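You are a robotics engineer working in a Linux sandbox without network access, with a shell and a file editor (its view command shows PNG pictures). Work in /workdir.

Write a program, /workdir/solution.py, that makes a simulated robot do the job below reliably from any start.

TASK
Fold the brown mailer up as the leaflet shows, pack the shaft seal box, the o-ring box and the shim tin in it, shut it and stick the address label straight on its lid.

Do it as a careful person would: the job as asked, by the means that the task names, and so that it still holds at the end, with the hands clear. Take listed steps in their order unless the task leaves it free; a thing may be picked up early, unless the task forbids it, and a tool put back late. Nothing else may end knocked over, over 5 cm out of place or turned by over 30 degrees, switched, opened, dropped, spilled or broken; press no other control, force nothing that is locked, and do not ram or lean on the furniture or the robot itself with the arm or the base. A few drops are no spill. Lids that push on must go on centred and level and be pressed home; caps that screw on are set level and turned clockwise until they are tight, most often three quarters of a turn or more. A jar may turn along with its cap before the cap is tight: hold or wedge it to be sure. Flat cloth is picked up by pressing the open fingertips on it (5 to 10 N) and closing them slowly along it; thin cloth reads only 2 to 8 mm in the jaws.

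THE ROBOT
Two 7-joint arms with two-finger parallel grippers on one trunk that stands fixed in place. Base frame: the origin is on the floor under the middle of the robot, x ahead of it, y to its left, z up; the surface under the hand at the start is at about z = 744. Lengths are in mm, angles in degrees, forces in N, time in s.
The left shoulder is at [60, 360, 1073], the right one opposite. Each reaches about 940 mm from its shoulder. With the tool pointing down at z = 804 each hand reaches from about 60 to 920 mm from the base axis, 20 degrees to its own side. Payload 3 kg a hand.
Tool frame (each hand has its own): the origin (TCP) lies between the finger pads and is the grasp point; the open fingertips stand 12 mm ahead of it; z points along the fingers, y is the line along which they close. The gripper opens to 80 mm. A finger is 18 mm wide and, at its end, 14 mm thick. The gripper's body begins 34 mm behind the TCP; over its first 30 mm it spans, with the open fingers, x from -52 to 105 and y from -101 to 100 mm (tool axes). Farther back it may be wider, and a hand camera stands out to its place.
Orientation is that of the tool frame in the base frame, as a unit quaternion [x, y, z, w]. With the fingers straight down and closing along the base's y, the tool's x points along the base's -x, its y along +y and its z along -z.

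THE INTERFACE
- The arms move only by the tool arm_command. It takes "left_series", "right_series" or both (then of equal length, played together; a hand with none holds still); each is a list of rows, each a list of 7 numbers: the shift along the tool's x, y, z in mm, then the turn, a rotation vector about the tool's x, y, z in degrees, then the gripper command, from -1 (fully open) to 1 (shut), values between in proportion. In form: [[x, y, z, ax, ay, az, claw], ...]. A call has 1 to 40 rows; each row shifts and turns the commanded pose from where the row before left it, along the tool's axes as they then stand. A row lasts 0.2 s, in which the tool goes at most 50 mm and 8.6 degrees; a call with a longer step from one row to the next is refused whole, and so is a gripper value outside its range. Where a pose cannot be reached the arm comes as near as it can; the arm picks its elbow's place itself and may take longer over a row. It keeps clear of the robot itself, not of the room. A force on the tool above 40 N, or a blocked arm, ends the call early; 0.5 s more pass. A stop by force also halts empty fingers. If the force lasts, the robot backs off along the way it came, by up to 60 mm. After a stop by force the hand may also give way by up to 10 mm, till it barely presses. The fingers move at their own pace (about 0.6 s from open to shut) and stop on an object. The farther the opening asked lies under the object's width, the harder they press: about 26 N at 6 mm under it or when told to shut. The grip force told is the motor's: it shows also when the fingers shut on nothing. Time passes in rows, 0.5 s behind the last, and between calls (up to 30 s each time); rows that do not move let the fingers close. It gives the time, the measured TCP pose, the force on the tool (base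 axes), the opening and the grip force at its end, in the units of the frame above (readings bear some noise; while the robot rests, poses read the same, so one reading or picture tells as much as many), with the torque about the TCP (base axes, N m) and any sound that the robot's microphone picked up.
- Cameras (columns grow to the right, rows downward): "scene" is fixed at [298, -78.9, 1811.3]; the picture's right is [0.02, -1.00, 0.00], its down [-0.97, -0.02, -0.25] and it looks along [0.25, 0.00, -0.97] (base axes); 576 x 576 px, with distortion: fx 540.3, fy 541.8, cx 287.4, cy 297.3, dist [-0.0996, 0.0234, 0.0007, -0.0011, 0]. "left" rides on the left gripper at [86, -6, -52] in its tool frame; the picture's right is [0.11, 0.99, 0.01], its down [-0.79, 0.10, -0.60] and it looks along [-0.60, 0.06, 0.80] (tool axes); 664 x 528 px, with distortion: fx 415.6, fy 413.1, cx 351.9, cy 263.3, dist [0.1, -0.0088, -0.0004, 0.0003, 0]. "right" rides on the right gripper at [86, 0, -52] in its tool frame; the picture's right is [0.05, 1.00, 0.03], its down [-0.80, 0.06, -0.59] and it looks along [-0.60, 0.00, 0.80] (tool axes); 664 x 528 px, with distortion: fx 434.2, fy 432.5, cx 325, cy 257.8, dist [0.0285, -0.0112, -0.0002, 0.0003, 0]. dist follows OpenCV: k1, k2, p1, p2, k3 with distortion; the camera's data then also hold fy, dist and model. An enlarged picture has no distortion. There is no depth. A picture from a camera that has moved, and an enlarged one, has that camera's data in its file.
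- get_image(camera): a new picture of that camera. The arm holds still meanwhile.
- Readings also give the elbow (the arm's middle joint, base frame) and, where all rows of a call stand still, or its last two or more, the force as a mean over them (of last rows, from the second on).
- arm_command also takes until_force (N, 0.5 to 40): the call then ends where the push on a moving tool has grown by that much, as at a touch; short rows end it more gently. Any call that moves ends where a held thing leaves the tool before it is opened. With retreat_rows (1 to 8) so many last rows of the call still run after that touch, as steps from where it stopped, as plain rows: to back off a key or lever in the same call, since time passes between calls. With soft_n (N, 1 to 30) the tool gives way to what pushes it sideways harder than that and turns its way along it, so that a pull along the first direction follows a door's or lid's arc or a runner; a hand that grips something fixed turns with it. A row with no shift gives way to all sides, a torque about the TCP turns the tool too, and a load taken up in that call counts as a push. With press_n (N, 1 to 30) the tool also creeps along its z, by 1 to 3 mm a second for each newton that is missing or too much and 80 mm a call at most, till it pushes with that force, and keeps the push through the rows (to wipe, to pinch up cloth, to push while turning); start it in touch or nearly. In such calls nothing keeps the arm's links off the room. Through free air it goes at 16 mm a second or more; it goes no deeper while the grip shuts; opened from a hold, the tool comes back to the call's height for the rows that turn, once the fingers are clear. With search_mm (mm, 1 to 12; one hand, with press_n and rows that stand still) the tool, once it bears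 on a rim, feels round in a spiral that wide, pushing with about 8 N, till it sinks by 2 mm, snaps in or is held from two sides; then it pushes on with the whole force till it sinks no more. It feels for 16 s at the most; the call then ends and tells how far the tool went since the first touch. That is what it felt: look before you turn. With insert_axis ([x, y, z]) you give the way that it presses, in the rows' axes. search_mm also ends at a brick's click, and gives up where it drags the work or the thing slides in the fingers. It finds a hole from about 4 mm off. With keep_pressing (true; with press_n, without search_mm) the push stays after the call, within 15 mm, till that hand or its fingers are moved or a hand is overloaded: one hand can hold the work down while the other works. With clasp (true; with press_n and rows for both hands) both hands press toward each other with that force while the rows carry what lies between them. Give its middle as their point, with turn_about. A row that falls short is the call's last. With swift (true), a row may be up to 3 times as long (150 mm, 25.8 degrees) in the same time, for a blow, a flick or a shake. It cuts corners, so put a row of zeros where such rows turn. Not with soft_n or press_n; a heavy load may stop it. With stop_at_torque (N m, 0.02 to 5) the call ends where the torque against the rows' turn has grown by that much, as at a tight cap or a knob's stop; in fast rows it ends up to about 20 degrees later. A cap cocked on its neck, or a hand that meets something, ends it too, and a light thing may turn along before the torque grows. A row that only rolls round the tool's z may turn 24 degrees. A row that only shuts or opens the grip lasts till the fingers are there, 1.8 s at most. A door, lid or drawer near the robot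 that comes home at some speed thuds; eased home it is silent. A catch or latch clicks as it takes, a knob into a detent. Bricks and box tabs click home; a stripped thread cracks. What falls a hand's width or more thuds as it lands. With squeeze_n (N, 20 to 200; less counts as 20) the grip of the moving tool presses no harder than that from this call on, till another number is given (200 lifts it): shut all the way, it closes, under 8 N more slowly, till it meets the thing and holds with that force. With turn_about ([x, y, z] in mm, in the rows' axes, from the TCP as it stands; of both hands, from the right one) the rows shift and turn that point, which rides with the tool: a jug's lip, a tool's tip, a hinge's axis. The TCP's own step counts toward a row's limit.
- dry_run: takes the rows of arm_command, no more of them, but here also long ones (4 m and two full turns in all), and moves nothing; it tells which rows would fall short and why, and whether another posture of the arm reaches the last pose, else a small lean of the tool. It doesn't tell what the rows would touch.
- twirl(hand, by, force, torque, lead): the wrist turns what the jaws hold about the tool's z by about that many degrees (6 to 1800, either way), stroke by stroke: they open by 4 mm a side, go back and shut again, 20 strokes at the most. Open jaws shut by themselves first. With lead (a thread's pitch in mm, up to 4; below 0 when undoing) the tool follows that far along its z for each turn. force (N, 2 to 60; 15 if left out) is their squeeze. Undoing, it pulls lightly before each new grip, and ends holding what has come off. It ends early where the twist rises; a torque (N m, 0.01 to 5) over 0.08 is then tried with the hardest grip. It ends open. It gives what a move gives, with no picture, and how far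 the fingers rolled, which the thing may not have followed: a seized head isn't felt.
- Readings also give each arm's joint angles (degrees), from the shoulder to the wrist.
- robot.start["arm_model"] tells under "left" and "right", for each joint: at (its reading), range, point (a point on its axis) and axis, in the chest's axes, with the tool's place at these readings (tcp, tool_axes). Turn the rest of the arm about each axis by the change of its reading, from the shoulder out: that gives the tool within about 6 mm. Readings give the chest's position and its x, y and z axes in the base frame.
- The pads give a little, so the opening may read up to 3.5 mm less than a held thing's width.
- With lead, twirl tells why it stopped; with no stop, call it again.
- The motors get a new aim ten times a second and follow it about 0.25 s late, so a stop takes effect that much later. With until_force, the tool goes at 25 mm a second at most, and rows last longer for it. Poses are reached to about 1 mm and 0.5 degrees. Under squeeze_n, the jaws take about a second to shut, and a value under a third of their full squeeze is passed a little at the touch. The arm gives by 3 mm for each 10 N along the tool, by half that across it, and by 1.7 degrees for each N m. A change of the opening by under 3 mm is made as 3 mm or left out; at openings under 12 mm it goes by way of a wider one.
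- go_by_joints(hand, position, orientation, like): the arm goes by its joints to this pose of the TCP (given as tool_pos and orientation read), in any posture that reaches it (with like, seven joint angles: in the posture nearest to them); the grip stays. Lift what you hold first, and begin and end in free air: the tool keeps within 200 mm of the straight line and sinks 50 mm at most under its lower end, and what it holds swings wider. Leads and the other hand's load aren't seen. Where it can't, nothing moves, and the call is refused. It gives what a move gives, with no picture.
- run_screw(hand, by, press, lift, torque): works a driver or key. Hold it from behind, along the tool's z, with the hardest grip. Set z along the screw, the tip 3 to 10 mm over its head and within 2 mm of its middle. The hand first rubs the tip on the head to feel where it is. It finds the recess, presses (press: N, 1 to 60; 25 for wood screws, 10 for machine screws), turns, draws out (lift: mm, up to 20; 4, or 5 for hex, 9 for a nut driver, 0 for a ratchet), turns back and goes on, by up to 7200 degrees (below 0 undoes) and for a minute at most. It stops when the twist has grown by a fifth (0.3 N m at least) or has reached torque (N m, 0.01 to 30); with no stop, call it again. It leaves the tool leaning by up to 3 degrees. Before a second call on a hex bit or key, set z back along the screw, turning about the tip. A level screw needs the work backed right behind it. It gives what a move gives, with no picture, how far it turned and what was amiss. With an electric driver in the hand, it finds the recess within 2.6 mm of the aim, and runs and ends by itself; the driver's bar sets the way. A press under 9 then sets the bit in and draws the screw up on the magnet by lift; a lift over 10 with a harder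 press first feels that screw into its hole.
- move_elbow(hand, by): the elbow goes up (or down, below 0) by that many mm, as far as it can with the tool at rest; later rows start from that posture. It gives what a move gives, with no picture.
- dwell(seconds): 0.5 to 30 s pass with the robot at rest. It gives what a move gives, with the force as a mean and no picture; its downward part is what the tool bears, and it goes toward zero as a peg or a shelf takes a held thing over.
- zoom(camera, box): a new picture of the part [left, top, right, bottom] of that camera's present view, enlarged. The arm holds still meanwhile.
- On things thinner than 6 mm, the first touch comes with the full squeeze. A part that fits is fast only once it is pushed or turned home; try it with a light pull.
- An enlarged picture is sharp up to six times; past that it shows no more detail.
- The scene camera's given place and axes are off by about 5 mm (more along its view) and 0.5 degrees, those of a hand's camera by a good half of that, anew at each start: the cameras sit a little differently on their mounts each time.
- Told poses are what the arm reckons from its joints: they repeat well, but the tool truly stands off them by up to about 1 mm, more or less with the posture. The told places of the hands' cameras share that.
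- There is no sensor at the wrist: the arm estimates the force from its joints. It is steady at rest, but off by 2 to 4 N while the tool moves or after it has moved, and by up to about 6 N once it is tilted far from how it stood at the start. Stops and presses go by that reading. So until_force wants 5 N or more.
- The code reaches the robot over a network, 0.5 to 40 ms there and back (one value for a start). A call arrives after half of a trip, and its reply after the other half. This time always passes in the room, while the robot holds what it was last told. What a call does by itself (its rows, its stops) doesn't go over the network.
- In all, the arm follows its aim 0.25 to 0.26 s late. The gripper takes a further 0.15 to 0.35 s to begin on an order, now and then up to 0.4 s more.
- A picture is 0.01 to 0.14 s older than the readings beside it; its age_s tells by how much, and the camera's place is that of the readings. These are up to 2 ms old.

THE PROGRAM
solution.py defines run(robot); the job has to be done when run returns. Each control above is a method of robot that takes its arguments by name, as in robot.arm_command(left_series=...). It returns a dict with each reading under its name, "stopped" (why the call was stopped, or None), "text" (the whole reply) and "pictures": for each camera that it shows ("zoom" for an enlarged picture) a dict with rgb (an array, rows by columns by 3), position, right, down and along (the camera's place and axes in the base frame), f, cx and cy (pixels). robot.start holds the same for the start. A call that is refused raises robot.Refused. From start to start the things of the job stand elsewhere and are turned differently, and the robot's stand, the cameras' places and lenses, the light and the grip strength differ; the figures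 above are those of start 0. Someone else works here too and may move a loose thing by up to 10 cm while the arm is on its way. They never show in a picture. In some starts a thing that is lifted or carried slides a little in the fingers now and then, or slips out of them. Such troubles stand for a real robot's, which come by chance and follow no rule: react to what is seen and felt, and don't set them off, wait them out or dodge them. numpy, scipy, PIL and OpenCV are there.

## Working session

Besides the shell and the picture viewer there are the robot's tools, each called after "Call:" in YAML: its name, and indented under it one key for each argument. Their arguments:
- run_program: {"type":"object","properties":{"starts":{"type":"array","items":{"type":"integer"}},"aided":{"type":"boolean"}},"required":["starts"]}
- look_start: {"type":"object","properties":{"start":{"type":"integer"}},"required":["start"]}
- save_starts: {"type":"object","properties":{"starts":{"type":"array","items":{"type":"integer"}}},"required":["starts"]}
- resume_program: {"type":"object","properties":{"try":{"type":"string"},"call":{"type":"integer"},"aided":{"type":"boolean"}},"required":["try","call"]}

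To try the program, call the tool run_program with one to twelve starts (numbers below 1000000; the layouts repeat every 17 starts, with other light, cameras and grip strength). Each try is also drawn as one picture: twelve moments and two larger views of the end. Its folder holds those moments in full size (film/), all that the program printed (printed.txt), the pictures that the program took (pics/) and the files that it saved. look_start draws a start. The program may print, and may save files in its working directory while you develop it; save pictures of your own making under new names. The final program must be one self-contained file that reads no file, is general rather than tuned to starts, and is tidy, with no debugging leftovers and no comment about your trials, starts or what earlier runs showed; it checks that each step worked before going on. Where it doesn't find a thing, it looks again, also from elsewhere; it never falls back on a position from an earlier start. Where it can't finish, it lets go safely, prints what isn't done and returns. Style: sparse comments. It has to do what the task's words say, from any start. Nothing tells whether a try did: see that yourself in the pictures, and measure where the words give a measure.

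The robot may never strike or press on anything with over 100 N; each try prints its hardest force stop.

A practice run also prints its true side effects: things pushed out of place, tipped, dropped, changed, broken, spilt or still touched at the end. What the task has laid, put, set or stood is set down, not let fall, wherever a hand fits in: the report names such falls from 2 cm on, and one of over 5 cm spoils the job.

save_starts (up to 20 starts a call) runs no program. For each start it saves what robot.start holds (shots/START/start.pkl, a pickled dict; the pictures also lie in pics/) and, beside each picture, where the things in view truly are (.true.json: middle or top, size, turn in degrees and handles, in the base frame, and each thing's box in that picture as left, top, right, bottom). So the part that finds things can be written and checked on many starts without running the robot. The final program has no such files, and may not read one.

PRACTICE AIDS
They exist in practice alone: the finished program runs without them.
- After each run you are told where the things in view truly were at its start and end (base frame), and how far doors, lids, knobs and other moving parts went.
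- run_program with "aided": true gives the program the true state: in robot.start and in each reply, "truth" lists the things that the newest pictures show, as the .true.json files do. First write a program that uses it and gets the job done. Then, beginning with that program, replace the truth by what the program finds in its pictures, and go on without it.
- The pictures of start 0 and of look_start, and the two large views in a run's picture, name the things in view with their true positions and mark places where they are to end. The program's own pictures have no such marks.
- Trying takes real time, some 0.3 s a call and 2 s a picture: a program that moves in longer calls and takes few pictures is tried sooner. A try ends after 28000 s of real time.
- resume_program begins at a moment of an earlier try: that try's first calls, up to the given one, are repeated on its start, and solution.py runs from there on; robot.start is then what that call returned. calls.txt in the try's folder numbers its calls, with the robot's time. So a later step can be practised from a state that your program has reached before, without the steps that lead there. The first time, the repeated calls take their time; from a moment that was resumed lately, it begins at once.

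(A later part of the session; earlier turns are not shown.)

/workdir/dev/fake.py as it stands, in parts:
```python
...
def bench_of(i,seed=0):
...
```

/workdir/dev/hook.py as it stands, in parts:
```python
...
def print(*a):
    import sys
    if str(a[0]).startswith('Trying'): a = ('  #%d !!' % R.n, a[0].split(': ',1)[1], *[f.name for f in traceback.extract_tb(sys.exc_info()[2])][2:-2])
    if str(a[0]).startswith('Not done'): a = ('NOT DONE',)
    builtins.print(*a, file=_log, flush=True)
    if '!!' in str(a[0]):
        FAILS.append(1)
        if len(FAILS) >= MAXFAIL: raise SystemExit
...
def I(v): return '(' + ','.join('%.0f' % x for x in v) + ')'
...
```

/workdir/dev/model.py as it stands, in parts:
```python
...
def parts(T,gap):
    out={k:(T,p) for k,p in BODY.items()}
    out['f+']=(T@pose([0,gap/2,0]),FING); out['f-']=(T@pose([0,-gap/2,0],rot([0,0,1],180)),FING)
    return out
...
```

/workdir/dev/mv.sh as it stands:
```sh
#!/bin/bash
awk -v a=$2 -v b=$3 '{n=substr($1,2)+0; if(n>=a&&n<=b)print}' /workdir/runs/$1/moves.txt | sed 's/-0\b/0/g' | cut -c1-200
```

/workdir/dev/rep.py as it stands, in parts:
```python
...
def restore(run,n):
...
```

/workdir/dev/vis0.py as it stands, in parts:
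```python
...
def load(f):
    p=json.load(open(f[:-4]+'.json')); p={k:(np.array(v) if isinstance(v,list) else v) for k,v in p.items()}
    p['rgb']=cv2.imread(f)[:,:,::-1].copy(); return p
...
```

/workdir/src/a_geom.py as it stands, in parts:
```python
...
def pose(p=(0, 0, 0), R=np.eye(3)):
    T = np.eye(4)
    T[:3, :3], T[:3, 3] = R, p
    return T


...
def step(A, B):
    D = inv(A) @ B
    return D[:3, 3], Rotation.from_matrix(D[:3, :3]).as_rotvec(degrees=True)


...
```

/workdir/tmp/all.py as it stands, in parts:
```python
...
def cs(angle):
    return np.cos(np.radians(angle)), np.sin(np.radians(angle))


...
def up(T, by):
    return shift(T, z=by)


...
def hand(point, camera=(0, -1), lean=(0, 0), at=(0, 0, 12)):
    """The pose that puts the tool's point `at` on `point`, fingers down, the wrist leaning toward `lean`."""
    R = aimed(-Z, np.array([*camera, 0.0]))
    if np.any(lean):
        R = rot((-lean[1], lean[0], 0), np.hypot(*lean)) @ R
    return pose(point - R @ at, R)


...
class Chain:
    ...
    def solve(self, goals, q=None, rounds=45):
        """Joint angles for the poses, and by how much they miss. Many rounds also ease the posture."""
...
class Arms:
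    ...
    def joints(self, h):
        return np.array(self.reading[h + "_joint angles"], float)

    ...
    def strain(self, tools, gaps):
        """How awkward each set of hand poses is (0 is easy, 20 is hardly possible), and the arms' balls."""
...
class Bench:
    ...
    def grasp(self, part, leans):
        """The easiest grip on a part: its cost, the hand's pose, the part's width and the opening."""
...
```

```bash
cd /workdir; cat dev/hook.py; grep -h "SHORT" runs/*/log.txt | sed -E 's/.*SHORT//' | cut -c1-200 | tail -20
```

```text
# ======== development hook ========
import builtins, pickle, base64, traceback, time as _time
np.set_printoptions(precision=1, suppress=True, linewidth=250)
_log = open('log.txt', 'w'); _moves = open('moves.txt', 'w')
def print(*a):
    import sys
    if str(a[0]).startswith('Trying'): a = ('  #%d !!' % R.n, a[0].split(': ',1)[1], *[f.name for f in traceback.extract_tb(sys.exc_info()[2])][2:-2])
    if str(a[0]).startswith('Not done'): a = ('NOT DONE',)
    builtins.print(*a, file=_log, flush=True)
    if '!!' in str(a[0]):
        FAILS.append(1)
        if len(FAILS) >= MAXFAIL: raise SystemExit
FAILS = []; MAXFAIL = 6
TN = {'front':'front wall','back':'back wall','lid':'lid','tuck':'tuck flap'}; SN = {'front':'F','back':'B','lid':'L','tuck':'T'}
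for _s,_n in ((1,'right'),(-1,'left')):
    for a,b,c in (('front ear','front ear','fe'),('back ear','back ear','be'),('wing','lid wing','w'),('side','outer wall','s'),('rim','wall top','r'),('liner','inner wall','i')):
        TN[a,_s] = _n+' '+b; SN[a,_s] = c+_n[0].upper()
class Proxy:
    def __init__(s, robot):
        s.r = robot; s.start = dict(robot.start); s.Refused = robot.Refused; s.n = 0; s.truth = {}; s.t = 0; s.eat(robot.start)
    def eat(s, r):
        t = r.get('truth') or []
        for x in (t['things'] if isinstance(t, dict) else t): s.truth[x['name']] = {**x, 'n': s.n}
        s.t = r.get('time', s.t)
    def __getattr__(s, name):
        def call(**k):
            r = getattr(s.r, name)(**k); s.n += 1; s.eat(r)
            if r.get('heard') and 'click' not in r['heard']: print('  #%d heard' % s.n, r['heard'])
            if r.get('stopped'): print('  #%d STOP' % s.n, r['stopped'].replace('stopped in ','').replace('the force on the tool passed its limit at ','').split('(the readings')[0].split(';')[0][:100])
            if 'out of reach' in r['text'] and name != 'move_elbow': print('  #%d SHORT' % s.n, [(h, I(r[h+'_joint angles']), r['text'].split(h+' hand out of reach')[1].split('\n')[0].split('(',1)[-1][-90:]) for h in HANDS if h+' hand out of reach' in r['text']])
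            if 'left_tool_pos' in r:
                Mi = np.eye(4) if B.M is None else inv(B.M); o = ''
                for h in HANDS:
                    T = pose(r[h+'_tool_pos'], Rotation.from_quat(r[h+'_orientation']).as_matrix())
                    o += ' %s%s f%s g%.0f j%.0f' % (h[0].upper() if h+'_series' in k or k.get('hand')==h else h[0], I(apply(Mi@T, 12*Z)), I(Mi[:3,:3]@r[h+'_ft_force']), r[h+'_grip_width'], B.arms.chain[h].slack(np.array(r[h+'_joint angles'])))
                m = s.truth.get('brown mailer'); f = s.folds(s.n)
                if m and m['n']==s.n: o += ' M%s/%.0f t%s' % (I(apply(Mi, m['centre'])), wrap(m['yaw']+yaw_of(Mi)), m['tilt'])
                last = getattr(s, 'last', None) if 'last' in s.__dict__ else {}
                o += ' ' + ' '.join('%s%.0f' % (SN[k], v) for k, v in f.items() if abs(v-last.get(k,0)) > 1.5)
                s.last = {**last, **{k:v for k,v in f.items() if abs(v-last.get(k,0)) > 1.5}}
                builtins.print('#%d %s%s' % (s.n, '' if name=='arm_command' else name, o), file=_moves, flush=True)
            return r
        return call
    def folds(s, since):
        return {k: s.truth['brown mailer '+v]['now'] for k, v in TN.items() if s.truth.get('brown mailer '+v, {'n':-9})['n'] >= since}
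def I(v): return '(' + ','.join('%.0f' % x for x in v) + ')'
def say(w, *keys):
    A = B.arms; Mi = inv(B.M); f = R.folds(R.n)
    print(w, *['%s%s f%s g%.1f' % (h[0], apply(Mi@A.at(h), 12*Z), I(Mi[:3,:3]@A.reading[h+'_ft_force']), A.width(h)) for h in HANDS if h in keys], *['%s%.1f' % (SN[k], v) for k, v in f.items() if SN[k] in keys], A.reading.get('heard') or '')
def PM(M): return I([*M[:2,3], yaw_of(M)])
LOOKS = []; VIEWS = []
def wrap_method(cls, name):
    def deco(f):
        old = getattr(cls, name); setattr(cls, name, lambda self, *a, **k: f(old, self, *a, **k))
    return deco
@wrap_method(Bench, 'view')
def _(old, b, *a, **k):
    v = old(b, *a, **k); v.n = R.n; VIEWS.append(dict(n=R.n, camera=v.camera, mount=b.mounts[v.camera], white=b.white[v.camera], balls=v.balls, truth={k:t for k,t in R.truth.items() if not k.startswith('brown mailer ')})); return v
@wrap_method(Bench, 'fit_mailer')
def _(old, b, *a, **k):
    r = old(b, *a, **k); b.shares.append(r[0]); return r
@wrap_method(Bench, 'look')
def _(old, b, *a):
    n0, v0, M0, f0, doubtful = R.n, len(VIEWS), b.M, dict(b.folds), dict(b.doubtful); b.shares = []
    try: old(b, *a)
    finally:
        tf = R.folds(n0); m = R.truth.get('brown mailer'); o = ''
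        LOOKS.append(dict(n=n0, views=VIEWS[v0:], M=M0, folds=f0, doubtful=doubtful, z=b.z, true=tf, m=m, behind=[*b.part_bodies(), *b.arms.fixtures.values()][:0], result=(b.M, dict(b.folds))))
        if m and m['n'] >= n0:
            e = np.r_[apply(inv(b.M), m['centre'])[:2], wrap(m['yaw']-yaw_of(b.M))]
            if np.abs(e).max() > 1.5 or m['tilt']: o += ' ERR%s t%s' % (e, m['tilt'])
        mv = np.concatenate(step(M0, b.M))[[0,1,5]]
        if np.abs(mv).max() > 2: o += ' moved' + I(mv)
        for k, v in b.folds.items():
            bad = k in tf and abs(tf[k]-v) > (12 if k[0] in ('rim','liner') else 4)
            if k in (doubtful or {}) or bad: o += ' %s%.0f' % (SN[k], v) + ('/%.0f' % tf[k] if k in tf else '') + '!'*bool(bad)
        if o or min(b.shares or [0]) < 0.8: print('  #%d look %s%s' % (n0, ','.join('%.2f' % x for x in b.shares), o))
@wrap_method(Thing, 'find')
def _(old, t, views, *a, **k):
    ok = old(t, views, *a, **k); tr = R.truth.get(t.name); o = ''
    if ok and tr:
        e = np.r_[apply(t.T, t.size[2]/2*Z) - tr['centre'], wrap(yaw_of(t.T)-tr['yaw'], t.period or 1e-3)]; es = t.size - tr['size']
        if np.abs(e).max() > 3 or np.abs(es[not t.period:]).max() > 3: o = 'err %s size %s' % (I(e), I(es))
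    if o or not ok: print('  #%d find %s %s %s' % (R.n, t.name, ok, o))
    return ok
@wrap_method(Bench, 'route')
def _(old, b, goal):
    if PM(goal) != getattr(b, 'last_goal', ''): print('  #%d route %s -> %s' % (R.n, PM(b.M), PM(goal)))
    b.last_goal = PM(goal); return old(b, goal)
@wrap_method(Bench, 'free_spot')
def _(old, b, part, *a):
    T = old(b, part, *a); print('  #%d aside %s %s -> %s' % (R.n, part.name, PM(part.T), PM(T))); return T
_fit = fit
def fit(views, colour, *a, **k):
    r = _fit(views, colour, *a, **k)
    if colour is whiteness and len(r[0]) == 5: print('  #%d in hand' % R.n, r[0], '%.2f %d' % r[1:], B.label.grip[0], int(B.label.grip[1]))
    if colour is whiteness and len(r[0]) == 4: print('  #%d on lid' % R.n, r[0], '%.2f %d' % r[1:])
    return r
_press_home = press_home
def press_home(b):
    try: _press_home(b)
    finally:
        m, l = R.truth.get('brown mailer'), R.truth.get('address label')
        print('  label', np.concatenate(step(b.M, b.label.T))[[0,1,5]], l and np.concatenate(step(level(*m['centre'], m['yaw']), level(*l['centre'], l['yaw'])))[[0,1,5]])
@wrap_method(Arms, 'feel')
def _(old, a, tools):
    r = old(a, tools); m = R.truth.get('brown mailer'); print('  #%d feel' % R.n, *['%.1f' % v for v in r.values()], 'z%.1f/%s' % (B.z, m and m['centre'][2]-1.5)); return r
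IK = []; STEP = [0]
@wrap_method(Arms, 'play')
def _(old, a, paths, options):
    q0 = {h: a.joints(h) for h in paths}
    try: return old(a, paths, options)
    finally:
        if B.table is not None: IK.append({**dump(B), 'step': STEP[0], 'folds': dict(B.folds)})
def dump(b):
    S = {k: getattr(b, k, None) for k in ('mounts','white','z','M','table','folds','first_places')}
    S['lgrip'] = b.label.grip; S['things'] = [(t.T, t.size) for t in b.parts+[b.label]]; S['loose'] = [p in b.loose for p in b.parts]
    S['arms'] = dict(aim=dict(b.arms.aim), gap=dict(b.arms.gap), table=b.arms.table)
    S['fix'] = {k: (v[0].corners, v[1]) for k, v in b.arms.fixtures.items()}
    S['start'] = {k: R.start[k] for k in ('arm_model','chest position','chest axes')}; S['n'] = R.n
    S['reading'] = {k: v for k, v in b.arms.reading.items() if k not in ('pictures','truth')}
    return S
_persist = persist
def persist(bench, name, *a):
    if name == 'let go': return _persist(bench, name, *a)
    i = [s[0] for s in _plan(bench)].index(name)
    print('[%d] #%d t%.0f' % (i, R.n, R.t), PM(bench.table)+' z%.1f' % bench.z if i==1 else '')
    pickle.dump({**dump(bench), 'step': i}, open('state_%d.pkl' % i, 'wb'))
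    STEP[0] = i
    if i > LAST: raise SystemExit
    return _persist(bench, name, *a)
_plan, _run, _Bench = plan, run, Bench
def run(robot):
    global R, B, plan, Bench
    R = Proxy(robot); first = 0
    if STATE:
        S = pickle.loads(base64.b64decode(STATE)); R.n = S['n']; first = S['step']
        R.start = {**S['reading'], **R.start, **S['start']}; R.start['pictures'] = R.get_image(camera='scene')['pictures']
    B = _Bench(R); Bench = lambda robot: B; Bench.survey = _Bench.survey
    if STATE:
        for k in ('mounts','white','z','M','table','folds','first_places'): setattr(B, k, S[k])
        for t, (T, size) in zip(B.parts+[B.label], S['things']): t.T, t.size = T, size
        B.loose = [p for p, l in zip(B.parts, S['loose']) if l]; B.arms.__dict__.update(S['arms'])
        B.arms.fixtures = {k: (Slab(c[:, :2], c[:,2].min(), c[:,2].max(), 50), T) for k, (c, T) in S['fix'].items()}
        B.bare = [B.view('scene')]; B.label.grip = S.get('lgrip') or label_reach(B)
    plan = lambda b: _plan(b)[first:]
    t0 = _time.time()
    try: _run(R)
    except SystemExit: pass
    except BaseException: print(traceback.format_exc()[-900:])
    print('end #%d t%.0f cpu %.0f real %.0f' % (R.n, R.t, _time.process_time(), _time.time()-t0))
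    pickle.dump(dict(looks=LOOKS, views=VIEWS, ik=IK), open('looks.pkl', 'wb'))
 [('left', '(-130,23,111,170,-52,28,-9)', ', approached as far as the arm can: row 1')]
 [('left', '(-130,23,111,170,-52,28,-9)', ', approached as far as the arm can: row 1')]
 [('left', '(-130,23,111,170,-52,28,-9)', ', approached as far as the arm can: row 1')]
 [('left', '(-130,23,111,171,-52,28,-9)', ', approached as far as the arm can: row 1')]
 [('left', '(-130,23,111,171,-52,28,-9)', ', approached as far as the arm can: row 1')]
 [('left', '(-94,20,101,168,-52,2,-33)', ', approached as far as the arm can: row 1')]
 [('left', '(-89,17,97,168,-51,-2,-33)', ', approached as far as the arm can: row 1')]
 [('left', '(-86,14,95,168,-50,-5,-33)', ', approached as far as the arm can: row 1')]
 [('left', '(-86,14,95,168,-50,-5,-33)', ', approached as far as the arm can: row 1')]
 [('left', '(-86,21,95,166,-52,-2,-30)', ', approached as far as the arm can: row 1')]
 [('left', '(-86,51,88,161,-88,26,-8)', "row 1: the arm would meet the robot's body; short by 38.0 mm and 2.0 degrees)")]
 [('left', '(-86,55,87,161,-89,29,-8)', "row 1: the arm would meet the robot's body; short by 43.0 mm and 2.0 degrees)")]
 [('left', '(35,-2,-21,139,-150,-33,103)', 'row 6: joint 6 at its end (1 is at the shoulder); short by 19.0 mm and 1.0 degrees)')]
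 [('right', '(40,58,46,83,-82,91,48)', 'row 2: the arm would meet the other arm; short by 10.0 mm and 2.0 degrees)')]
 [('right', '(43,60,43,83,-87,90,50)', 'row 2: the arm would meet the other arm; short by 32.0 mm and 6.0 degrees)')]
 [('right', '(37,54,43,82,-83,90,41)', 'row 7: the arm would meet the other arm; short by 4.0 mm and 0.0 degrees)')]
 [('right', '(43,59,43,83,-88,89,50)', 'row 2: the arm would meet the other arm; short by 33.0 mm and 6.0 degrees)')]
 [('left', '(-119,60,84,161,-85,60,-161)', "row 1: the arm would meet the robot's body; short by 16.0 mm and 0.0 degrees)")]
 [('left', '(-119,58,83,161,-85,58,-161)', "row 1: the arm would meet the robot's body; short by 9.0 mm and 0.0 degrees)")]
 [('left', '(-119,61,83,161,-87,60,-161)', "row 1: the arm would meet the robot's body; short by 14.0 mm and 0.0 degrees)")]
```

```bash
cd /workdir; grep -rh -i -o ".\{60\}out of reach.\{120\}" runs/*/printed.txt | sed -E 's/[0-9.]+/N/g' | sort | uniq -c | sort -rn | head -12; cat dev/build.py; cat dev/rep.py
```

```text
import sys,glob,base64,pickle
# build.py final | LAST [try step]
src=''.join(open(f).read() for f in sorted(glob.glob('/workdir/src/*.py')))
if sys.argv[1]!='final':
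    st=None
    if len(sys.argv)>2:
        if sys.argv[3][0]=='@': raw=pickle.dumps([s for s in pickle.load(open(f'/workdir/runs/{sys.argv[2]}/looks.pkl','rb'))['ik'] if s['n']==int(sys.argv[3][1:])][0])
        else: raw=open(glob.glob(f'/workdir/runs/{sys.argv[2]}/state_{sys.argv[3]}.pkl')[0],'rb').read()
        st=base64.b64encode(raw); print('resume at call',pickle.loads(raw)['n'])
    src+=f'\nLAST={sys.argv[1]}\nSTATE={st!r}\n'+open('/workdir/dev/hook.py').read()
if len(sys.argv)>4: src+=open(sys.argv[4]).read()
compile(src,'solution.py','exec'); open('/workdir/solution.py','w').write(src)
exec(open('/workdir/dev/kin.py').read().split("if __name__")[0])
def restore(run,n):
    d=pickle.load(open(f'/workdir/runs/{run}/looks.pkl','rb')); S=[s for s in d['ik'] if s['n']==n][0]
    b=bench_of(int(run.split('start')[1])%17); R=b.robot
    R.start={**R.start,**S['reading'],**S['start']}; b.arms=Arms(R)
    for k in ('mounts','white','z','M','table','folds','first_places'): setattr(b,k,S[k])
    for t,(T,size) in zip(b.parts+[b.label],S['things']): t.T,t.size=T,size
    b.loose=[p for p,l in zip(b.parts,S['loose']) if l]; b.arms.__dict__.update(S['arms'])
    b.arms.fixtures={k:(Slab(c[:,:2],c[:,2].min(),c[:,2].max(),50),T) for k,(c,T) in S['fix'].items()}
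    return b
def show(b,h,path):
    A=b.arms; q,m,p=A.chain[h].follow(A.joints(h),path)
    room=A.room(h,A.chain[h].balls(q,80,path),b.mailer())
    for i,(T,a,e) in enumerate(zip(path,q,m)): print(i,I(T[:3,3]),I(a),'%.0f'%e,'room %.0f'%room[i],'P'*(i in p))
```

```bash
cd /workdir; cat > tmp/off.py <<'EOF'
import glob,pickle,numpy as np
exec(open('/workdir/src/a_geom.py').read())
rows=[]
for f in sorted(glob.glob('runs/095_*/looks.pkl')+glob.glob('runs/101_*/looks.pkl')):
    d=pickle.load(open(f,'rb'))
    for S in d['ik']:
        r=S['reading']
        if r.get('stopped'): continue
        for h in ('left','right'):
            T=pose(r[h+'_tool_pos'],Rotation.from_quat(r[h+'_orientation']).as_matrix())
            o,t=step(T,S['arms']['aim'][h])
            rows.append((np.linalg.norm(o),np.linalg.norm(t),np.linalg.norm(r[h+'_ft_force']),S['step'],S['n'],f[5:17],h))
A=np.array([r[:5] for r in rows]); ok=np.array([not(r[5]=='101_start168' and 589<r[4]<622) for r in rows])
for lo,hi in ((0,3),(3,6),(6,10),(10,15),(15,20),(20,30),(30,60)):
    m=ok&(A[:,2]>=lo)&(A[:,2]<hi); print(lo,hi,m.sum(),np.percentile(A[m,0],[50,99,99.9,100]).round(1),np.percentile(A[m,1],[50,99,100]).round(1))
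ex=A[:,0]-0.4*A[:,2]
for i in np.argsort(-ex*ok)[:12]: print(np.round(rows[i][:5],1),rows[i][5:])
EOF
OMP_NUM_THREADS=1 python3 tmp/off.py
```

```text
0 3 12547 [1.4 4.1 5.8 7.6] [0.3 0.7 1.3]
3 6 2868 [1.5 5.2 6.1 6.4] [0.3 1.  1.9]
6 10 1239 [3.5 6.  6.7 7.2] [0.4 1.1 1.5]
10 15 1542 [4.2 6.7 7.4 7.4] [0.4 1.1 2.5]
15 20 546 [5.6 7.7 8.  8.1] [0.4 2.3 2.6]
20 30 222 [ 6.3 11.1 11.8 12. ] [0.4 0.9 1. ]
30 60 2 [ 9.7 10.2 10.2 10.2] [0.5 0.7 0.7]
[  7.6   0.    2.    7.  387. ] ('101_start164', 'left')
[ 6.2  0.1  0.8  1.  58. ] ('101_start153', 'left')
[  6.2   0.7   0.9  12.  689. ] ('095_start139', 'left')
[6.3e+00 6.0e-01 2.1e+00 1.2e+01 6.9e+02] ('095_start139', 'left')
[  6.2   0.7   2.   12.  686. ] ('095_start139', 'left')
[5.9e+00 5.0e-01 1.3e+00 1.3e+01 6.4e+02] ('095_start151', 'right')
[  5.8   0.7   1.1  12.  683. ] ('095_start139', 'left')
[5.70e+00 5.00e-01 1.10e+00 1.30e+01 6.43e+02] ('095_start151', 'right')
[  6.2   1.    2.6  12.  600. ] ('095_start151', 'left')
[  6.3   0.8   3.1  12.  598. ] ('095_start151', 'left')
[5.80e+00 4.00e-01 1.80e+00 1.10e+01 5.76e+02] ('095_start151', 'right')
[  5.9   0.7   2.   12.  682. ] ('095_start139', 'left')
```

```bash
cd /workdir; cat > tmp/g.py <<'EOF'
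exec(open('/workdir/dev/rep.py').read())
b=restore('101_start168',535); p=b.parts[2]; print(p.T[:3,3], b.arms.joints('left'))
ch=b.arms.chain['left']
for turn in range(0,360,20):
    T=p.T@hand((p.size[2]-8)*Z,cs(turn),(0,0))
    o=[]
    for dz in (0,80,120):
        q,m=ch.solve([up(T,dz)],rounds=30); o.append('%s %.0f'%(I(q[0]),b.arms.strain({'left':up(T[None],dz)},{'left':80})[0][0]))
    print(turn,I(T[:2,0]*10),'%.1f'%(-T[:3,0]@[-1.5,1,0]),*o)
print(b.grasp(p,(0,))[:2])
d=pickle.load(open('runs/101_start168/looks.pkl','rb'))
for S in d['ik']:
    if 523<=S['n']<=550 or 622<S['n']<632: print(S['n'],I(S['reading']['left_tool_pos']),I(S['reading']['left_joint angles']))
EOF
OMP_NUM_THREADS=1 python3 tmp/g.py; dev/mv.sh 101_start168 523 535
```

```text
[376.5 440.  744. ] [-107.4   68.8  110.6  128.3  -48.3   90.3 -114.3]
0 (10,0) 1.5 (-91,35,57,157,-86,29,-135) 11 (-121,51,89,162,-77,53,-144) 47 (-126,61,97,163,-74,65,-145) 51
20 (9,3) 1.1 (-91,35,57,157,-86,28,-115) 11 (-121,49,89,162,-77,51,-124) 47 (-127,58,98,163,-72,62,-126) 52
40 (8,6) 0.5 (-91,35,56,157,-86,28,-95) 11 (-121,49,89,162,-76,51,-104) 48 (-127,58,98,163,-72,62,-106) 53
60 (5,9) -0.1 (-91,34,56,157,-86,28,-75) 11 (-121,48,89,162,-76,50,-84) 48 (-127,58,98,163,-72,62,-86) 53
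80 (2,10) -0.7 (-90,34,56,157,-86,28,-55) 11 (-121,48,89,162,-76,50,-64) 48 (-127,57,98,163,-72,61,-66) 53
100 (-2,10) -1.2 (-90,34,55,157,-85,27,-35) 11 (-121,47,89,162,-75,49,-45) 49 (-127,57,98,163,-72,61,-47) 53
120 (-5,9) -1.6 (-89,33,55,157,-85,27,-15) 11 (-121,47,89,162,-75,49,-25) 49 (-127,56,99,163,-71,60,-27) 54
140 (-8,6) -1.8 (-89,33,55,157,-85,26,5) 11 (-121,46,89,163,-75,48,-5) 49 (-127,56,99,163,-71,60,-7) 54
160 (-9,3) -1.8 (-88,32,54,157,-85,26,25) 11 (-121,45,89,163,-74,47,15) 50 (-127,55,99,163,-71,60,13) 54
180 (-10,0) -1.5 (-88,32,54,157,-84,25,45) 11 (-121,44,89,163,-74,47,35) 50 (-128,55,99,163,-70,59,33) 55
200 (-9,-3) -1.1 (-87,32,53,157,-84,25,65) 11 (-121,43,89,163,-73,46,54) 51 (-128,54,99,163,-70,58,53) 55
220 (-8,-6) -0.5 (-86,31,53,157,-84,24,85) 12 (-121,42,90,163,-72,45,74) 52 (-128,53,99,163,-69,58,72) 56
240 (-5,-9) 0.1 (-82,28,49,157,-82,21,104) 12 (-121,41,90,163,-72,44,94) 53 (-128,52,100,163,-69,57,92) 57
260 (-2,-10) 0.7 (-61,20,30,159,-71,11,118) 42 (-123,27,94,165,-59,32,106) 70 (-132,41,105,164,-60,46,107) 69
280 (2,-10) 1.2 (-21,15,0,165,-28,0,106) 71 (-129,16,104,167,-43,23,115) 96 (-143,27,118,167,-44,35,116) 95
300 (5,-9) 1.6 (-97,41,61,157,-89,35,-194) 268 (-122,69,87,162,-86,69,-201) 354 (-124,80,95,162,-82,82,-202) 364
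320 (8,-6) 1.8 (-96,40,61,157,-89,34,-174) 95 (-122,66,87,162,-85,67,-182) 149 (-124,78,95,162,-82,80,-182) 156
340 (9,-3) 1.8 (-94,38,59,157,-88,32,-154) 11 (-121,61,88,162,-82,62,-162) 43 (-125,72,96,162,-79,75,-163) 46
(np.float64(40.89066895007255), array([[  0.9,  -0.3,   0. , 376.5],
       [ -0.3,  -0.9,   0. , 440. ],
       [  0. ,   0. ,  -1. , 765. ],
       [  0. ,   0. ,   0. ,   1. ]]))
524 (527,222,922) (-56,46,78,120,-36,76,43)
525 (484,391,912) (-89,65,92,135,-63,87,-47)
527 (377,437,846) (1,-6,-17,169,-6,17,-210)
533 (525,498,1067) (-108,64,105,124,-42,82,-85)
534 (517,494,1067) (-108,65,106,124,-43,84,-91)
535 (491,476,1068) (-107,69,111,128,-48,90,-114)
536 (458,454,1067) (-108,75,116,136,-56,97,-144)
537 (417,440,993) (-115,82,112,151,-67,93,-162)
539 (377,440,845) (-124,22,96,165,-54,28,-177)
542 (377,440,785) (-79,20,48,160,-68,16,-165)
544 (377,440,764) (-100,45,63,157,-91,39,-154)
545 (377,440,764) (-100,45,63,157,-91,39,-154)
546 (376,440,794) (-107,41,72,160,-84,39,-159)
547 (377,440,819) (-114,39,80,161,-77,40,-163)
549 (377,439,828) (-119,60,84,161,-85,60,-161)
550 (376,440,775) (-114,69,72,158,-99,64,-157)
623 (376,441,785) (-102,37,67,159,-84,34,-158)
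624 (376,440,765) (-97,40,60,157,-89,34,-154)
625 (376,441,765) (-97,40,60,157,-89,34,-154)
626 (375,441,795) (-104,36,70,160,-80,34,-160)
628 (446,363,866) (-124,5,122,159,-10,24,-86)
630 (452,344,864) (-94,40,87,152,-63,45,-31)
631 (461,316,860) (-86,35,83,151,-59,42,-6)
#524  l(1,20,165) f(1,0,-1) g80 j46 R(285,-17,311) f(2,0,0) g80 j32 M(1,-1,0)/0 t0 
#525  L(-169,-22,155) f(2,0,-1) g80 j34 r(284,-17,311) f(1,0,0) g80 j32 M(1,-1,0)/0 t0 
#526 move_elbow L(-169,-22,155) f(1,-1,-2) g80 j48 r(284,-17,311) f(1,1,0) g80 j32 M(1,-1,0)/0 t0 
#527  L(-213,-126,88) f(0,0,-1) g80 j-44 r(284,-17,311) f(1,1,1) g80 j32 M(1,-1,0)/0 t0 
#528 move_elbow L(-213,-126,88) f(0,0,-1) g80 j-23 r(284,-17,311) f(0,0,1) g80 j32 M(1,-1,0)/0 t0 
#530 go_by_joints L(-414,141,432) f(1,1,-2) g80 j-23 r(284,-17,311) f(0,1,0) g80 j32 M(1,-1,0)/0 t0 
#531 go_by_joints L(-631,-19,516) f(2,2,-3) g80 j19 r(284,-17,311) f(1,0,0) g80 j32 M(1,-1,0)/0 t0 
#532 go_by_joints L(-285,-18,310) f(0,1,-2) g80 j34 r(284,-17,311) f(1,0,1) g80 j32 M(1,-1,0)/0 t0 
#533  L(-271,21,310) f(0,1,-1) g63 j35 r(284,-17,311) f(2,1,1) g80 j32 M(1,-1,0)/0 t0 
#534  L(-268,14,310) f(2,1,0) g63 j34 r(284,-17,311) f(1,1,1) g80 j32 M(1,-1,0)/0 t0 
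#535  L(-250,-14,310) f(0,2,-1) g63 j30 r(284,-17,311) f(1,0,1) g80 j32 M(1,-1,0)/0 t0 
```

```bash
cd /workdir; cat > tmp/g.py <<'EOF'
exec(open('/workdir/dev/rep.py').read())
b=restore('101_start168',535); ch=b.arms.chain['left']; print(ch.points[:2], [I(T[:3,3]) for T in b.first_places])
for ang in (-25,0,25):
  for r in (260,280,300,320,340,360,380,400):
    P=np.r_[ch.points[0][:2]+r*np.array(cs(ang)),b.z+9]
    print(ang,r,*['%4.0f'%b.arms.strain({'left':hand(P+dz*Z,(-1,1))[None]},{'left':80})[0][0] for dz in (0,30,55,80,116)], '| lean', *['%4.0f'%b.arms.strain({'left':hand(P+dz*Z,(-1,0),(l,0))[None]},{'left':80})[0][0] for l in (14,-14) for dz in (0,30,80)])
import glob,json
for l in range(17):
    bb=bench_of(l); print(l,[ '%s %.0f'%(I(p.T[:2,3]),np.linalg.norm(p.T[:2,3]-ch.points[0][:2])) for p in bb.parts])
EOF
OMP_NUM_THREADS=1 python3 tmp/g.py; sed -n 1,110p src/a_geom.py
```

```text
[[  60.2  360.2 1073.1]
 [  60.2  360.2 1073.1]] ['(498,526,744)', '(616,370,744)', '(377,438,744)']
-25 260   84  141  182  210  260 | lean   52   75   96  167  210  315
-25 280   56   98  127  148  160 | lean   28   44   59  119  152  315
-25 300   32   62   83   98  107 | lean   11   21   31   78  103  195
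-25 320   15   35   49   59   66 | lean    2    6   12   45   63  154
-25 340    4   15   24   31   35 | lean    0    0    2   21   33  115
-25 360    0    3    8   12   14 | lean    0    0    0    6   12   40
-25 380    0    0    1    2    2 | lean    0    0    0    1    2   17
-25 400    0    0    0    0    0 | lean    0    0    0    1    0    4
0 260   83  141  182  209  254 | lean   48   68   84   95  143  315
0 280   55   98  127  148  159 | lean   24   39   49   64  104  106
0 300   32   63   84   98  106 | lean    9   17   24   40   71  140
0 320   15   36   50   59   65 | lean    1    4    8   21   44  156
0 340    4   16   25   31   34 | lean    0    0    0    8   24   75
0 360    0    4    9   12   13 | lean    0    0    0    1    9   42
0 380    0    0    1    2    2 | lean    0    0    0    0    1   19
0 400    0    0    0    0    0 | lean    0    0    0    0    0    5
25 260   82  142  181  207  215 | lean   53   72   88   76  127  200
25 280   55   99  127  147  154 | lean   28   42   52   53   97  109
25 300   33   64   84   98  104 | lean   11   21   26   33   69  118
25 320   15   37   50   59   64 | lean    1    6    9   17   43  114
25 340    4   17   25   30   34 | lean    0    0    1    6   22   72
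25 360    0    4    9   12   13 | lean    0    0    0    1    8   41
25 380    0    0    1    2    2 | lean    0    0    0    0    1   18
25 400    0    0    0    0    0 | lean    0    0    0    0    0    5
0 ['(678,228) 632', '(556,132) 546', '(584,208) 545']
1 ['(638,330) 579', '(460,314) 402', '(386,312) 329']
2 ['(531,398) 472', '(405,345) 345', '(661,312) 603']
3 ['(480,341) 420', '(350,300) 296', '(562,287) 507']
4 ['(620,299) 563', '(433,348) 373', '(624,193) 588']
5 ['(679,152) 653', '(406,226) 371', '(357,166) 355']
6 ['(592,296) 536', '(713,213) 669', '(374,262) 329']
7 ['(595,405) 537', '(426,507) 394', '(422,332) 363']
8 ['(361,470) 320', '(556,434) 501', '(445,505) 411']
9 ['(685,197) 646', '(662,98) 656', '(495,338) 435']
10 ['(519,348) 459', '(747,170) 713', '(700,289) 644']
11 ['(757,395) 698', '(830,296) 772', '(783,175) 746']
12 ['(686,101) 677', '(740,35) 754', '(547,313) 489']
13 ['(508,229) 467', '(776,191) 736', '(658,246) 609']
14 ['(796,110) 777', '(648,323) 589', '(636,228) 591']
15 ['(500,524) 469', '(616,368) 556', '(378,438) 327']
16 ['(635,385) 575', '(753,467) 701', '(528,385) 468']
"""Folds a roll-end mailer from its flat blank, packs three parts in it, shuts it and labels it.

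Lengths are in mm and angles in degrees; poses are 4 x 4 matrices. The mailer's frame lies in the
middle of its floor panel, with x to its right, y toward the lid's hinge and z up.
"""
import itertools
import re
from contextlib import contextmanager, suppress

import cv2
import numpy as np
from scipy.spatial.transform import Rotation

HANDS = ("left", "right")
OTHER = {"left": "right", "right": "left"}
OUTWARD = {"left": 1, "right": -1}
X, Y, Z = np.eye(3)


class Trouble(Exception):
    """A step went wrong; it may be tried again."""


class OutOfReach(Trouble):
    """An arm fell short of a pose."""


class Slipped(Trouble):
    """A part left the jaws on its way."""


class Stuck(Exception):
    """The job cannot go on."""


def require(condition, failure):
    if not condition:
        raise Trouble(failure)


# ---------------------------------------------------------------- geometry

def unit(v):
    v = np.asarray(v, float)
    return v / np.linalg.norm(v, axis=-1, keepdims=True)


def cs(angle):
    return np.cos(np.radians(angle)), np.sin(np.radians(angle))


def wrap(angle, period=360):
    return (angle + period / 2) % period - period / 2


def rot(axis, angle):
    x, y, z = unit(axis)
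    c, s = cs(angle)
    K = np.array([[0, -z, y], [z, 0, -x], [-y, x, 0]])
    return np.eye(3) + s * K + (1 - c) * K @ K


def pose(p=(0, 0, 0), R=np.eye(3)):
    T = np.eye(4)
    T[:3, :3], T[:3, 3] = R, p
    return T


def level(x, y, z, yaw):
    return pose((x, y, z), rot(Z, yaw))


def yaw_of(T):
    return np.degrees(np.arctan2(T[1, 0], T[0, 0]))


def hinge(point, axis, angle):
    R = rot(axis, angle)
    return pose(point - R @ point, R)


def inv(T):
    return pose(-T[:3, :3].T @ T[:3, 3], T[:3, :3].T)


def apply(T, points):
    return np.asarray(points, float) @ T[:3, :3].T + T[:3, 3]


def shift(T, x=0, y=0, z=0):
    return pose((x, y, z)) @ T


def up(T, by):
    return shift(T, z=by)


def back(T, by):
    return T @ pose(-by * Z)


def step(A, B):
    D = inv(A) @ B
    return D[:3, 3], Rotation.from_matrix(D[:3, :3]).as_rotvec(degrees=True)


def nudge(six):
    return pose(six[:3], Rotation.from_rotvec(six[3:], degrees=True).as_matrix())
```

```bash
cd /workdir; cat dev/kin.py; cat dev/kall.sh; grep -n -B1 -E "FAIL|HIT|miss" tmp/kall.txt | cut -c1-220; tail -2 tmp/kall.txt | cut -c1-100; pgrep -f kin.py
```

```text
exec(open('/workdir/dev/fake.py').read())
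import traceback; V=os.environ.get('V'); exec(os.environ.get('PRE',''))
def I(v): return '('+','.join('%d'%round(x) for x in v)+')'
def raw(c,q,p):
    o=[]
    for T in p: (q,),(m,)=c.solve([T],q,3); o.append((q,m))
    return map(np.array,zip(*o))
def sim(i,last=99):
    b=bench_of(i%17,i//17); r=b.robot; A=b.arms; rd=dict(r.start); out=[]; st=dict(slack=99,room=99,rows=0,miss=0,m2=0); hold_w=[3]
    def put(h,q):
        T=A.chain[h].forward(q[None])[0][0]; rd[h+'_joint angles']=q; rd[h+'_tool_pos']=T[:3,3]; rd[h+'_orientation']=Rotation.from_matrix(T[:3,:3]).as_quat()
    def cmd(**k):
        rd.update(stopped=None,text='',heard='click')
        paths={}
        for h in HANDS:
            if h+'_series' in k:
                T=A.aim[h]; p=[]
                for row in k[h+'_series']: T=T@nudge(np.array(row[:6])); p.append(T)
                paths[h]=p
        pass
        for h,p in paths.items():
            q,m=raw(A.chain[h],A.joints(h),p); put(h,q[-1]); sl=A.chain[h].slack(q); j=sl.argmin(); L=inv(b.M)@p[j]
            if sl[j]<st['slack']: st['slack']=sl[j]; st['sw']='%s%s%s z%s q%s M%s'%(h[0],'T'*('travel' in [f.name for f in traceback.extract_stack()]),I(L[:3,3]),I(10*L[:2,2]),I(q[j]),P(b.M))
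            st['miss']=max(st['miss'],m.max())
            T2=A.chain[h].forward(q)[0]; m=np.array([np.linalg.norm(np.concatenate(step(a,c))*[1,1,1,5,5,5]) for a,c in zip(T2,p)])
            if m.max()>st['m2']:
                j=m.argmax(); st['m2']=m.max(); L=inv(b.M)@p[j]; fr=[f.name for f in traceback.extract_stack()]
                st['what']='%s%s %s cam%s z%s q%s'%(h[0],'T' if 'travel' in fr else '',I(L[:3,3]),I(10*L[:2,0]),I(10*L[:2,2]),I(q[j]))
            rd[h+'_grip_width']=max(A.gap[h],hold_w[0] if h=='left' else 3)
        st['rows']+=len(p)+2.5
        return dict(rd)
    def gbj(hand,position,orientation,like): put(hand,np.array(like)); out.append('J'); return dict(rd)
    def me(hand,by):
        c=A.chain[hand]; q=A.joints(hand); T,Pp,Ax=c.forward(q[None]); T=T[0]; goal=Pp[0,3,2]+by; st['el']=st.get('el',0)+1
        for k in range(60):
            Tq,Pp,Ax=c.forward(q[None]); n=np.linalg.svd(np.dstack([np.cross(Ax,Tq[:,None,:3,3]-Pp)/300,Ax])[0].T)[2][-1]
            qs=np.array([q,q+4*n,q-4*n]); j=np.abs(c.forward(qs)[1][:,3,2]-goal).argmin()
            if j==0 or (qs[j]>c.high).any() or (qs[j]<c.low).any(): break
            q=c.solve([T],qs[j],3)[0][0]
        if V=='e': out.append('\n e%s %.0f %s->%s'%(hand[0],by,I(A.joints(hand)),I(q)))
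        put(hand,q); return dict(rd)
    rng=np.random.default_rng(i)
    def look(*a): b.M=b.M@level(*rng.normal(0,1.5,2),0,rng.normal(0,.5)); b.folds['front']+=rng.normal(0,1)*(60<b.folds['front']<80)
    r.move_elbow=me; A.feel=lambda t:(A.move({h:[T] for h,T in t.items()}),dict.fromkeys(t,0))[1]
    r.arm_command=cmd; r.go_by_joints=gbj; b.look=look; b.view=lambda *a:None
    def find(t,views,around,span,behind=(),lift=.3):
        if lift>=1 and np.linalg.norm(around[:2]-b.M[:2,3])<40: t.T=pose(around,b.M[:3,:3])
        return True
    Thing.find=find; globals()['fit']=lambda *a,**k:(np.zeros(len(a[3])),1,99)
    og=b.grasp
    def grasp(p,l): o=og(p,l); hold_w[0]=o[2]; return o
    b.grasp=grasp; osd=b.release
    def sd(*a): osd(*a); hold_w[0]=3; out.append('a')
    omr=b.make_room
    def mr(balls,margin):
        omr(balls,margin); c=min([clearance(balls.reshape(1,-1,4),p.body())[0] for p in b.loose]+[99])
        if c<margin: out.append(' LEFT%.0f '%c)
    b.make_room=mr; opk=b.pick
    def pk(p,*a):
        o=opk(p,*a)
        if not o: out.append('HEM')
        return o
    b.pick=pk
    b.release=sd; orr=b.route
    def route(g): return orr(g)
    obp=b.best_place
    def bp(*a):
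        o=obp(*a)
        if o[1]>25 or V: out.append(' c%.0f%s'%(o[1],P(o[0])))
        return o
    b.best_place=bp; osw=A.sweep
    def sw(paths):
        balls,room=osw(paths); j=room.argmin()
        if room[j]<st['room']:
            st['room']=room[j]; who='arms'
            for h in paths:
                for k,f in A.fixtures.items():
                    if clearance(balls[h][j:j+1],[f])[0]<=room[j]+1e-6: who=k+str(int(np.argmin(f[0].distance(apply(inv(f[1]),balls[h][j,:,:3]))-balls[h][j,:,3])))
            st['who']=who+('T' if 'travel' in [f.name for f in traceback.extract_stack()] else '')+''.join(h[0]+I((inv(b.M)@(paths[h][j] if h in paths else A.aim[h]))[:3,3]) for h in HANDS)
        return balls,room
    A.sweep=sw; och=A.choose
    def ch(h,ways,gap,body):
        way=och(h,ways,gap,body); path=[A.aim[h]]+A.split({h:way},12,4)[h]; q=A.chain[h].follow(A.joints(h),path)[0]; balls=A.chain[h].balls(q,gap,path)
        room=clearance(balls,body); j=room.argmin()
        if room[j]<min(0,room[0]-4,room[-1]-4) or room[j]<-6:
            k=int(np.argmin([clearance(balls[j:j+1],[f])[0] for f in body])); f=body[k]
            out.append('\n    HIT%.0f(%.0f,%.0f) %s b%d %s%s>%s'%(room[j],room[0],room[-1],(list(PANELS)+['part']*3)[k],np.argmin(f[0].distance(apply(inv(f[1]),balls[j,:,:3]))-balls[j,:,3]),h[0],I((inv(b.M)@path[0])[:3,3]),I((inv(b.M)@path[-1])[:3,3])))
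        return way
    A.choose=ch
    b.route=route; b.overview(); b.stand_back()
    def survey(b):
        for h,s in OUTWARD.items():
            for a in (((-1, 0), -20, 380), ((0, s), -10, 280), ((0.9, 0.44 * s), -15, 340)): b.peer(h,apply(b.M,(0,60,0)),*a)
            b.travel(h,b.ready(h))
        b.travel('right',hand(apply(b.M,(0,90,51.5)),(-1,-1)),0); b.stand_back(); b.peer("left", (590, 490, b.z), (-0.7, 0.7), -25, 480); b.stand_back()
    Bench.survey=survey
    for k,(name,act,*d) in list(enumerate(plan(b)))[:last+1]:
        st.update(slack=99,room=99,miss=0,m2=0); out.append(f'.{k}')
        try: act(b,*d)
        except Trouble as e:
            out.append('FAIL %s %s'%(e,[(f.name,f.lineno) for f in traceback.extract_tb(e.__traceback__)][1:-2])+st['who']); break
        if st['m2']>4: out.append('\n    miss%.0f %s'%(st['m2'],st['what']))
        elif st['slack']<4: out.append('\n    sl %s'%st['sw'])
        if st['room']<5: out.append(' r%.0f %s '%(st['room'],st['who']))
    print(i,'t%.0f e%d'%(st['rows']/5,st.get('el',0)),''.join(out),flush=True)
if __name__=='__main__':
    for i in eval(sys.argv[1]): sim(i,int(sys.argv[2]) if len(sys.argv)>2 else 99)
#!/bin/bash
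# kall.sh FROM TO [LAST]
cd /workdir; export OMP_NUM_THREADS=1
python3 dev/kin.py "range($1,$2,2)" $3 > tmp/k1.txt 2>&1 &
python3 dev/kin.py "range($1+1,$2,2)" $3 > tmp/k2.txt 2>&1; wait; cat tmp/k1.txt tmp/k2.txt | cut -c1-250
4-40 t744 e43 JJ.0.1.2.3aaa
5:    HIT-1(10,196) ('wing', -1) b12 l(-77,-57,101)>(-293,68,322).4.5.6.7.8a.9a.10a.11.12.13
6-42 t763 e50 J.0.1 c137(418,13,-74)aa.2 c74(440,100,-90) c138(440,190,-90) c43(440,190,-90).3 c79(530,220,-90)a
7:    miss7 r (106,21,31) cam(-2,-9) z(-1,5) q(10,52,36,102,-93,33,119) r4 feeder13l(-63,-61,63)r(214,-10,38) .4.5.6.7.8a
--
17-56 t750 e46 JJ.0.1aaa.2.3
18:    HIT-0(12,197) ('wing', -1) b12 l(-85,-59,101)>(-294,59,322).4.5.6.7.8a.9a.10a.11.12.13
--
30-76 t763 e51 J.0.1 c134(416,16,-73)aa.2 c73(440,100,-90) c140(440,190,-90) c51(440,190,-90).3 c79(530,220,-90)a
31:    miss10 r (106,21,31) cam(-2,-9) z(-1,5) q(10,52,36,103,-93,33,119) r-0 feeder13l(-68,-61,63)r(214,-10,38) .4.5.6.7.8a
--
65-59 t765 e56 J.0.1 c134(416,16,-73)aa.2 c71(440,100,-90) c136(440,190,-90) c47(440,190,-90).3 c79(530,220,-90)a
66:    miss15 r (106,21,31) cam(-2,-9) z(-1,5) q(14,50,32,103,-90,30,119).4.5.6.7.8a
--
76-73 t760 e47 JJ.0.1aaa.2 c27(440,40,-90) c27(440,40,-90) c27(440,40,-90).3a
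77:    HIT-0(10,197) ('wing', -1) b12 l(-81,-57,101)>(-294,60,322).4.5.6.7.8a.9a.10a.11.12.13
--
89-93 t756 e51 J.0.1 c136(419,14,-74)aa.2 c71(440,100,-90) c133(440,190,-90) c40(440,190,-90).3 c79(530,220,-90)a
90:    miss9 r (106,21,31) cam(-2,-9) z(-1,5) q(11,52,35,103,-92,32,119) r3 feeder13l(-66,-57,63)r(214,-10,38) .4.5.6.7.8a
99 t720 e32 JJ.0.1a.2.3aa.4.5.6.7.8a.9a.10a.11.12.13
101 t712 e35 JJ.0.1a.2 c103(470,280,-105) c45(500,310,-105).3.4.5.6.7.8a.9a.10a.11.12.13
```

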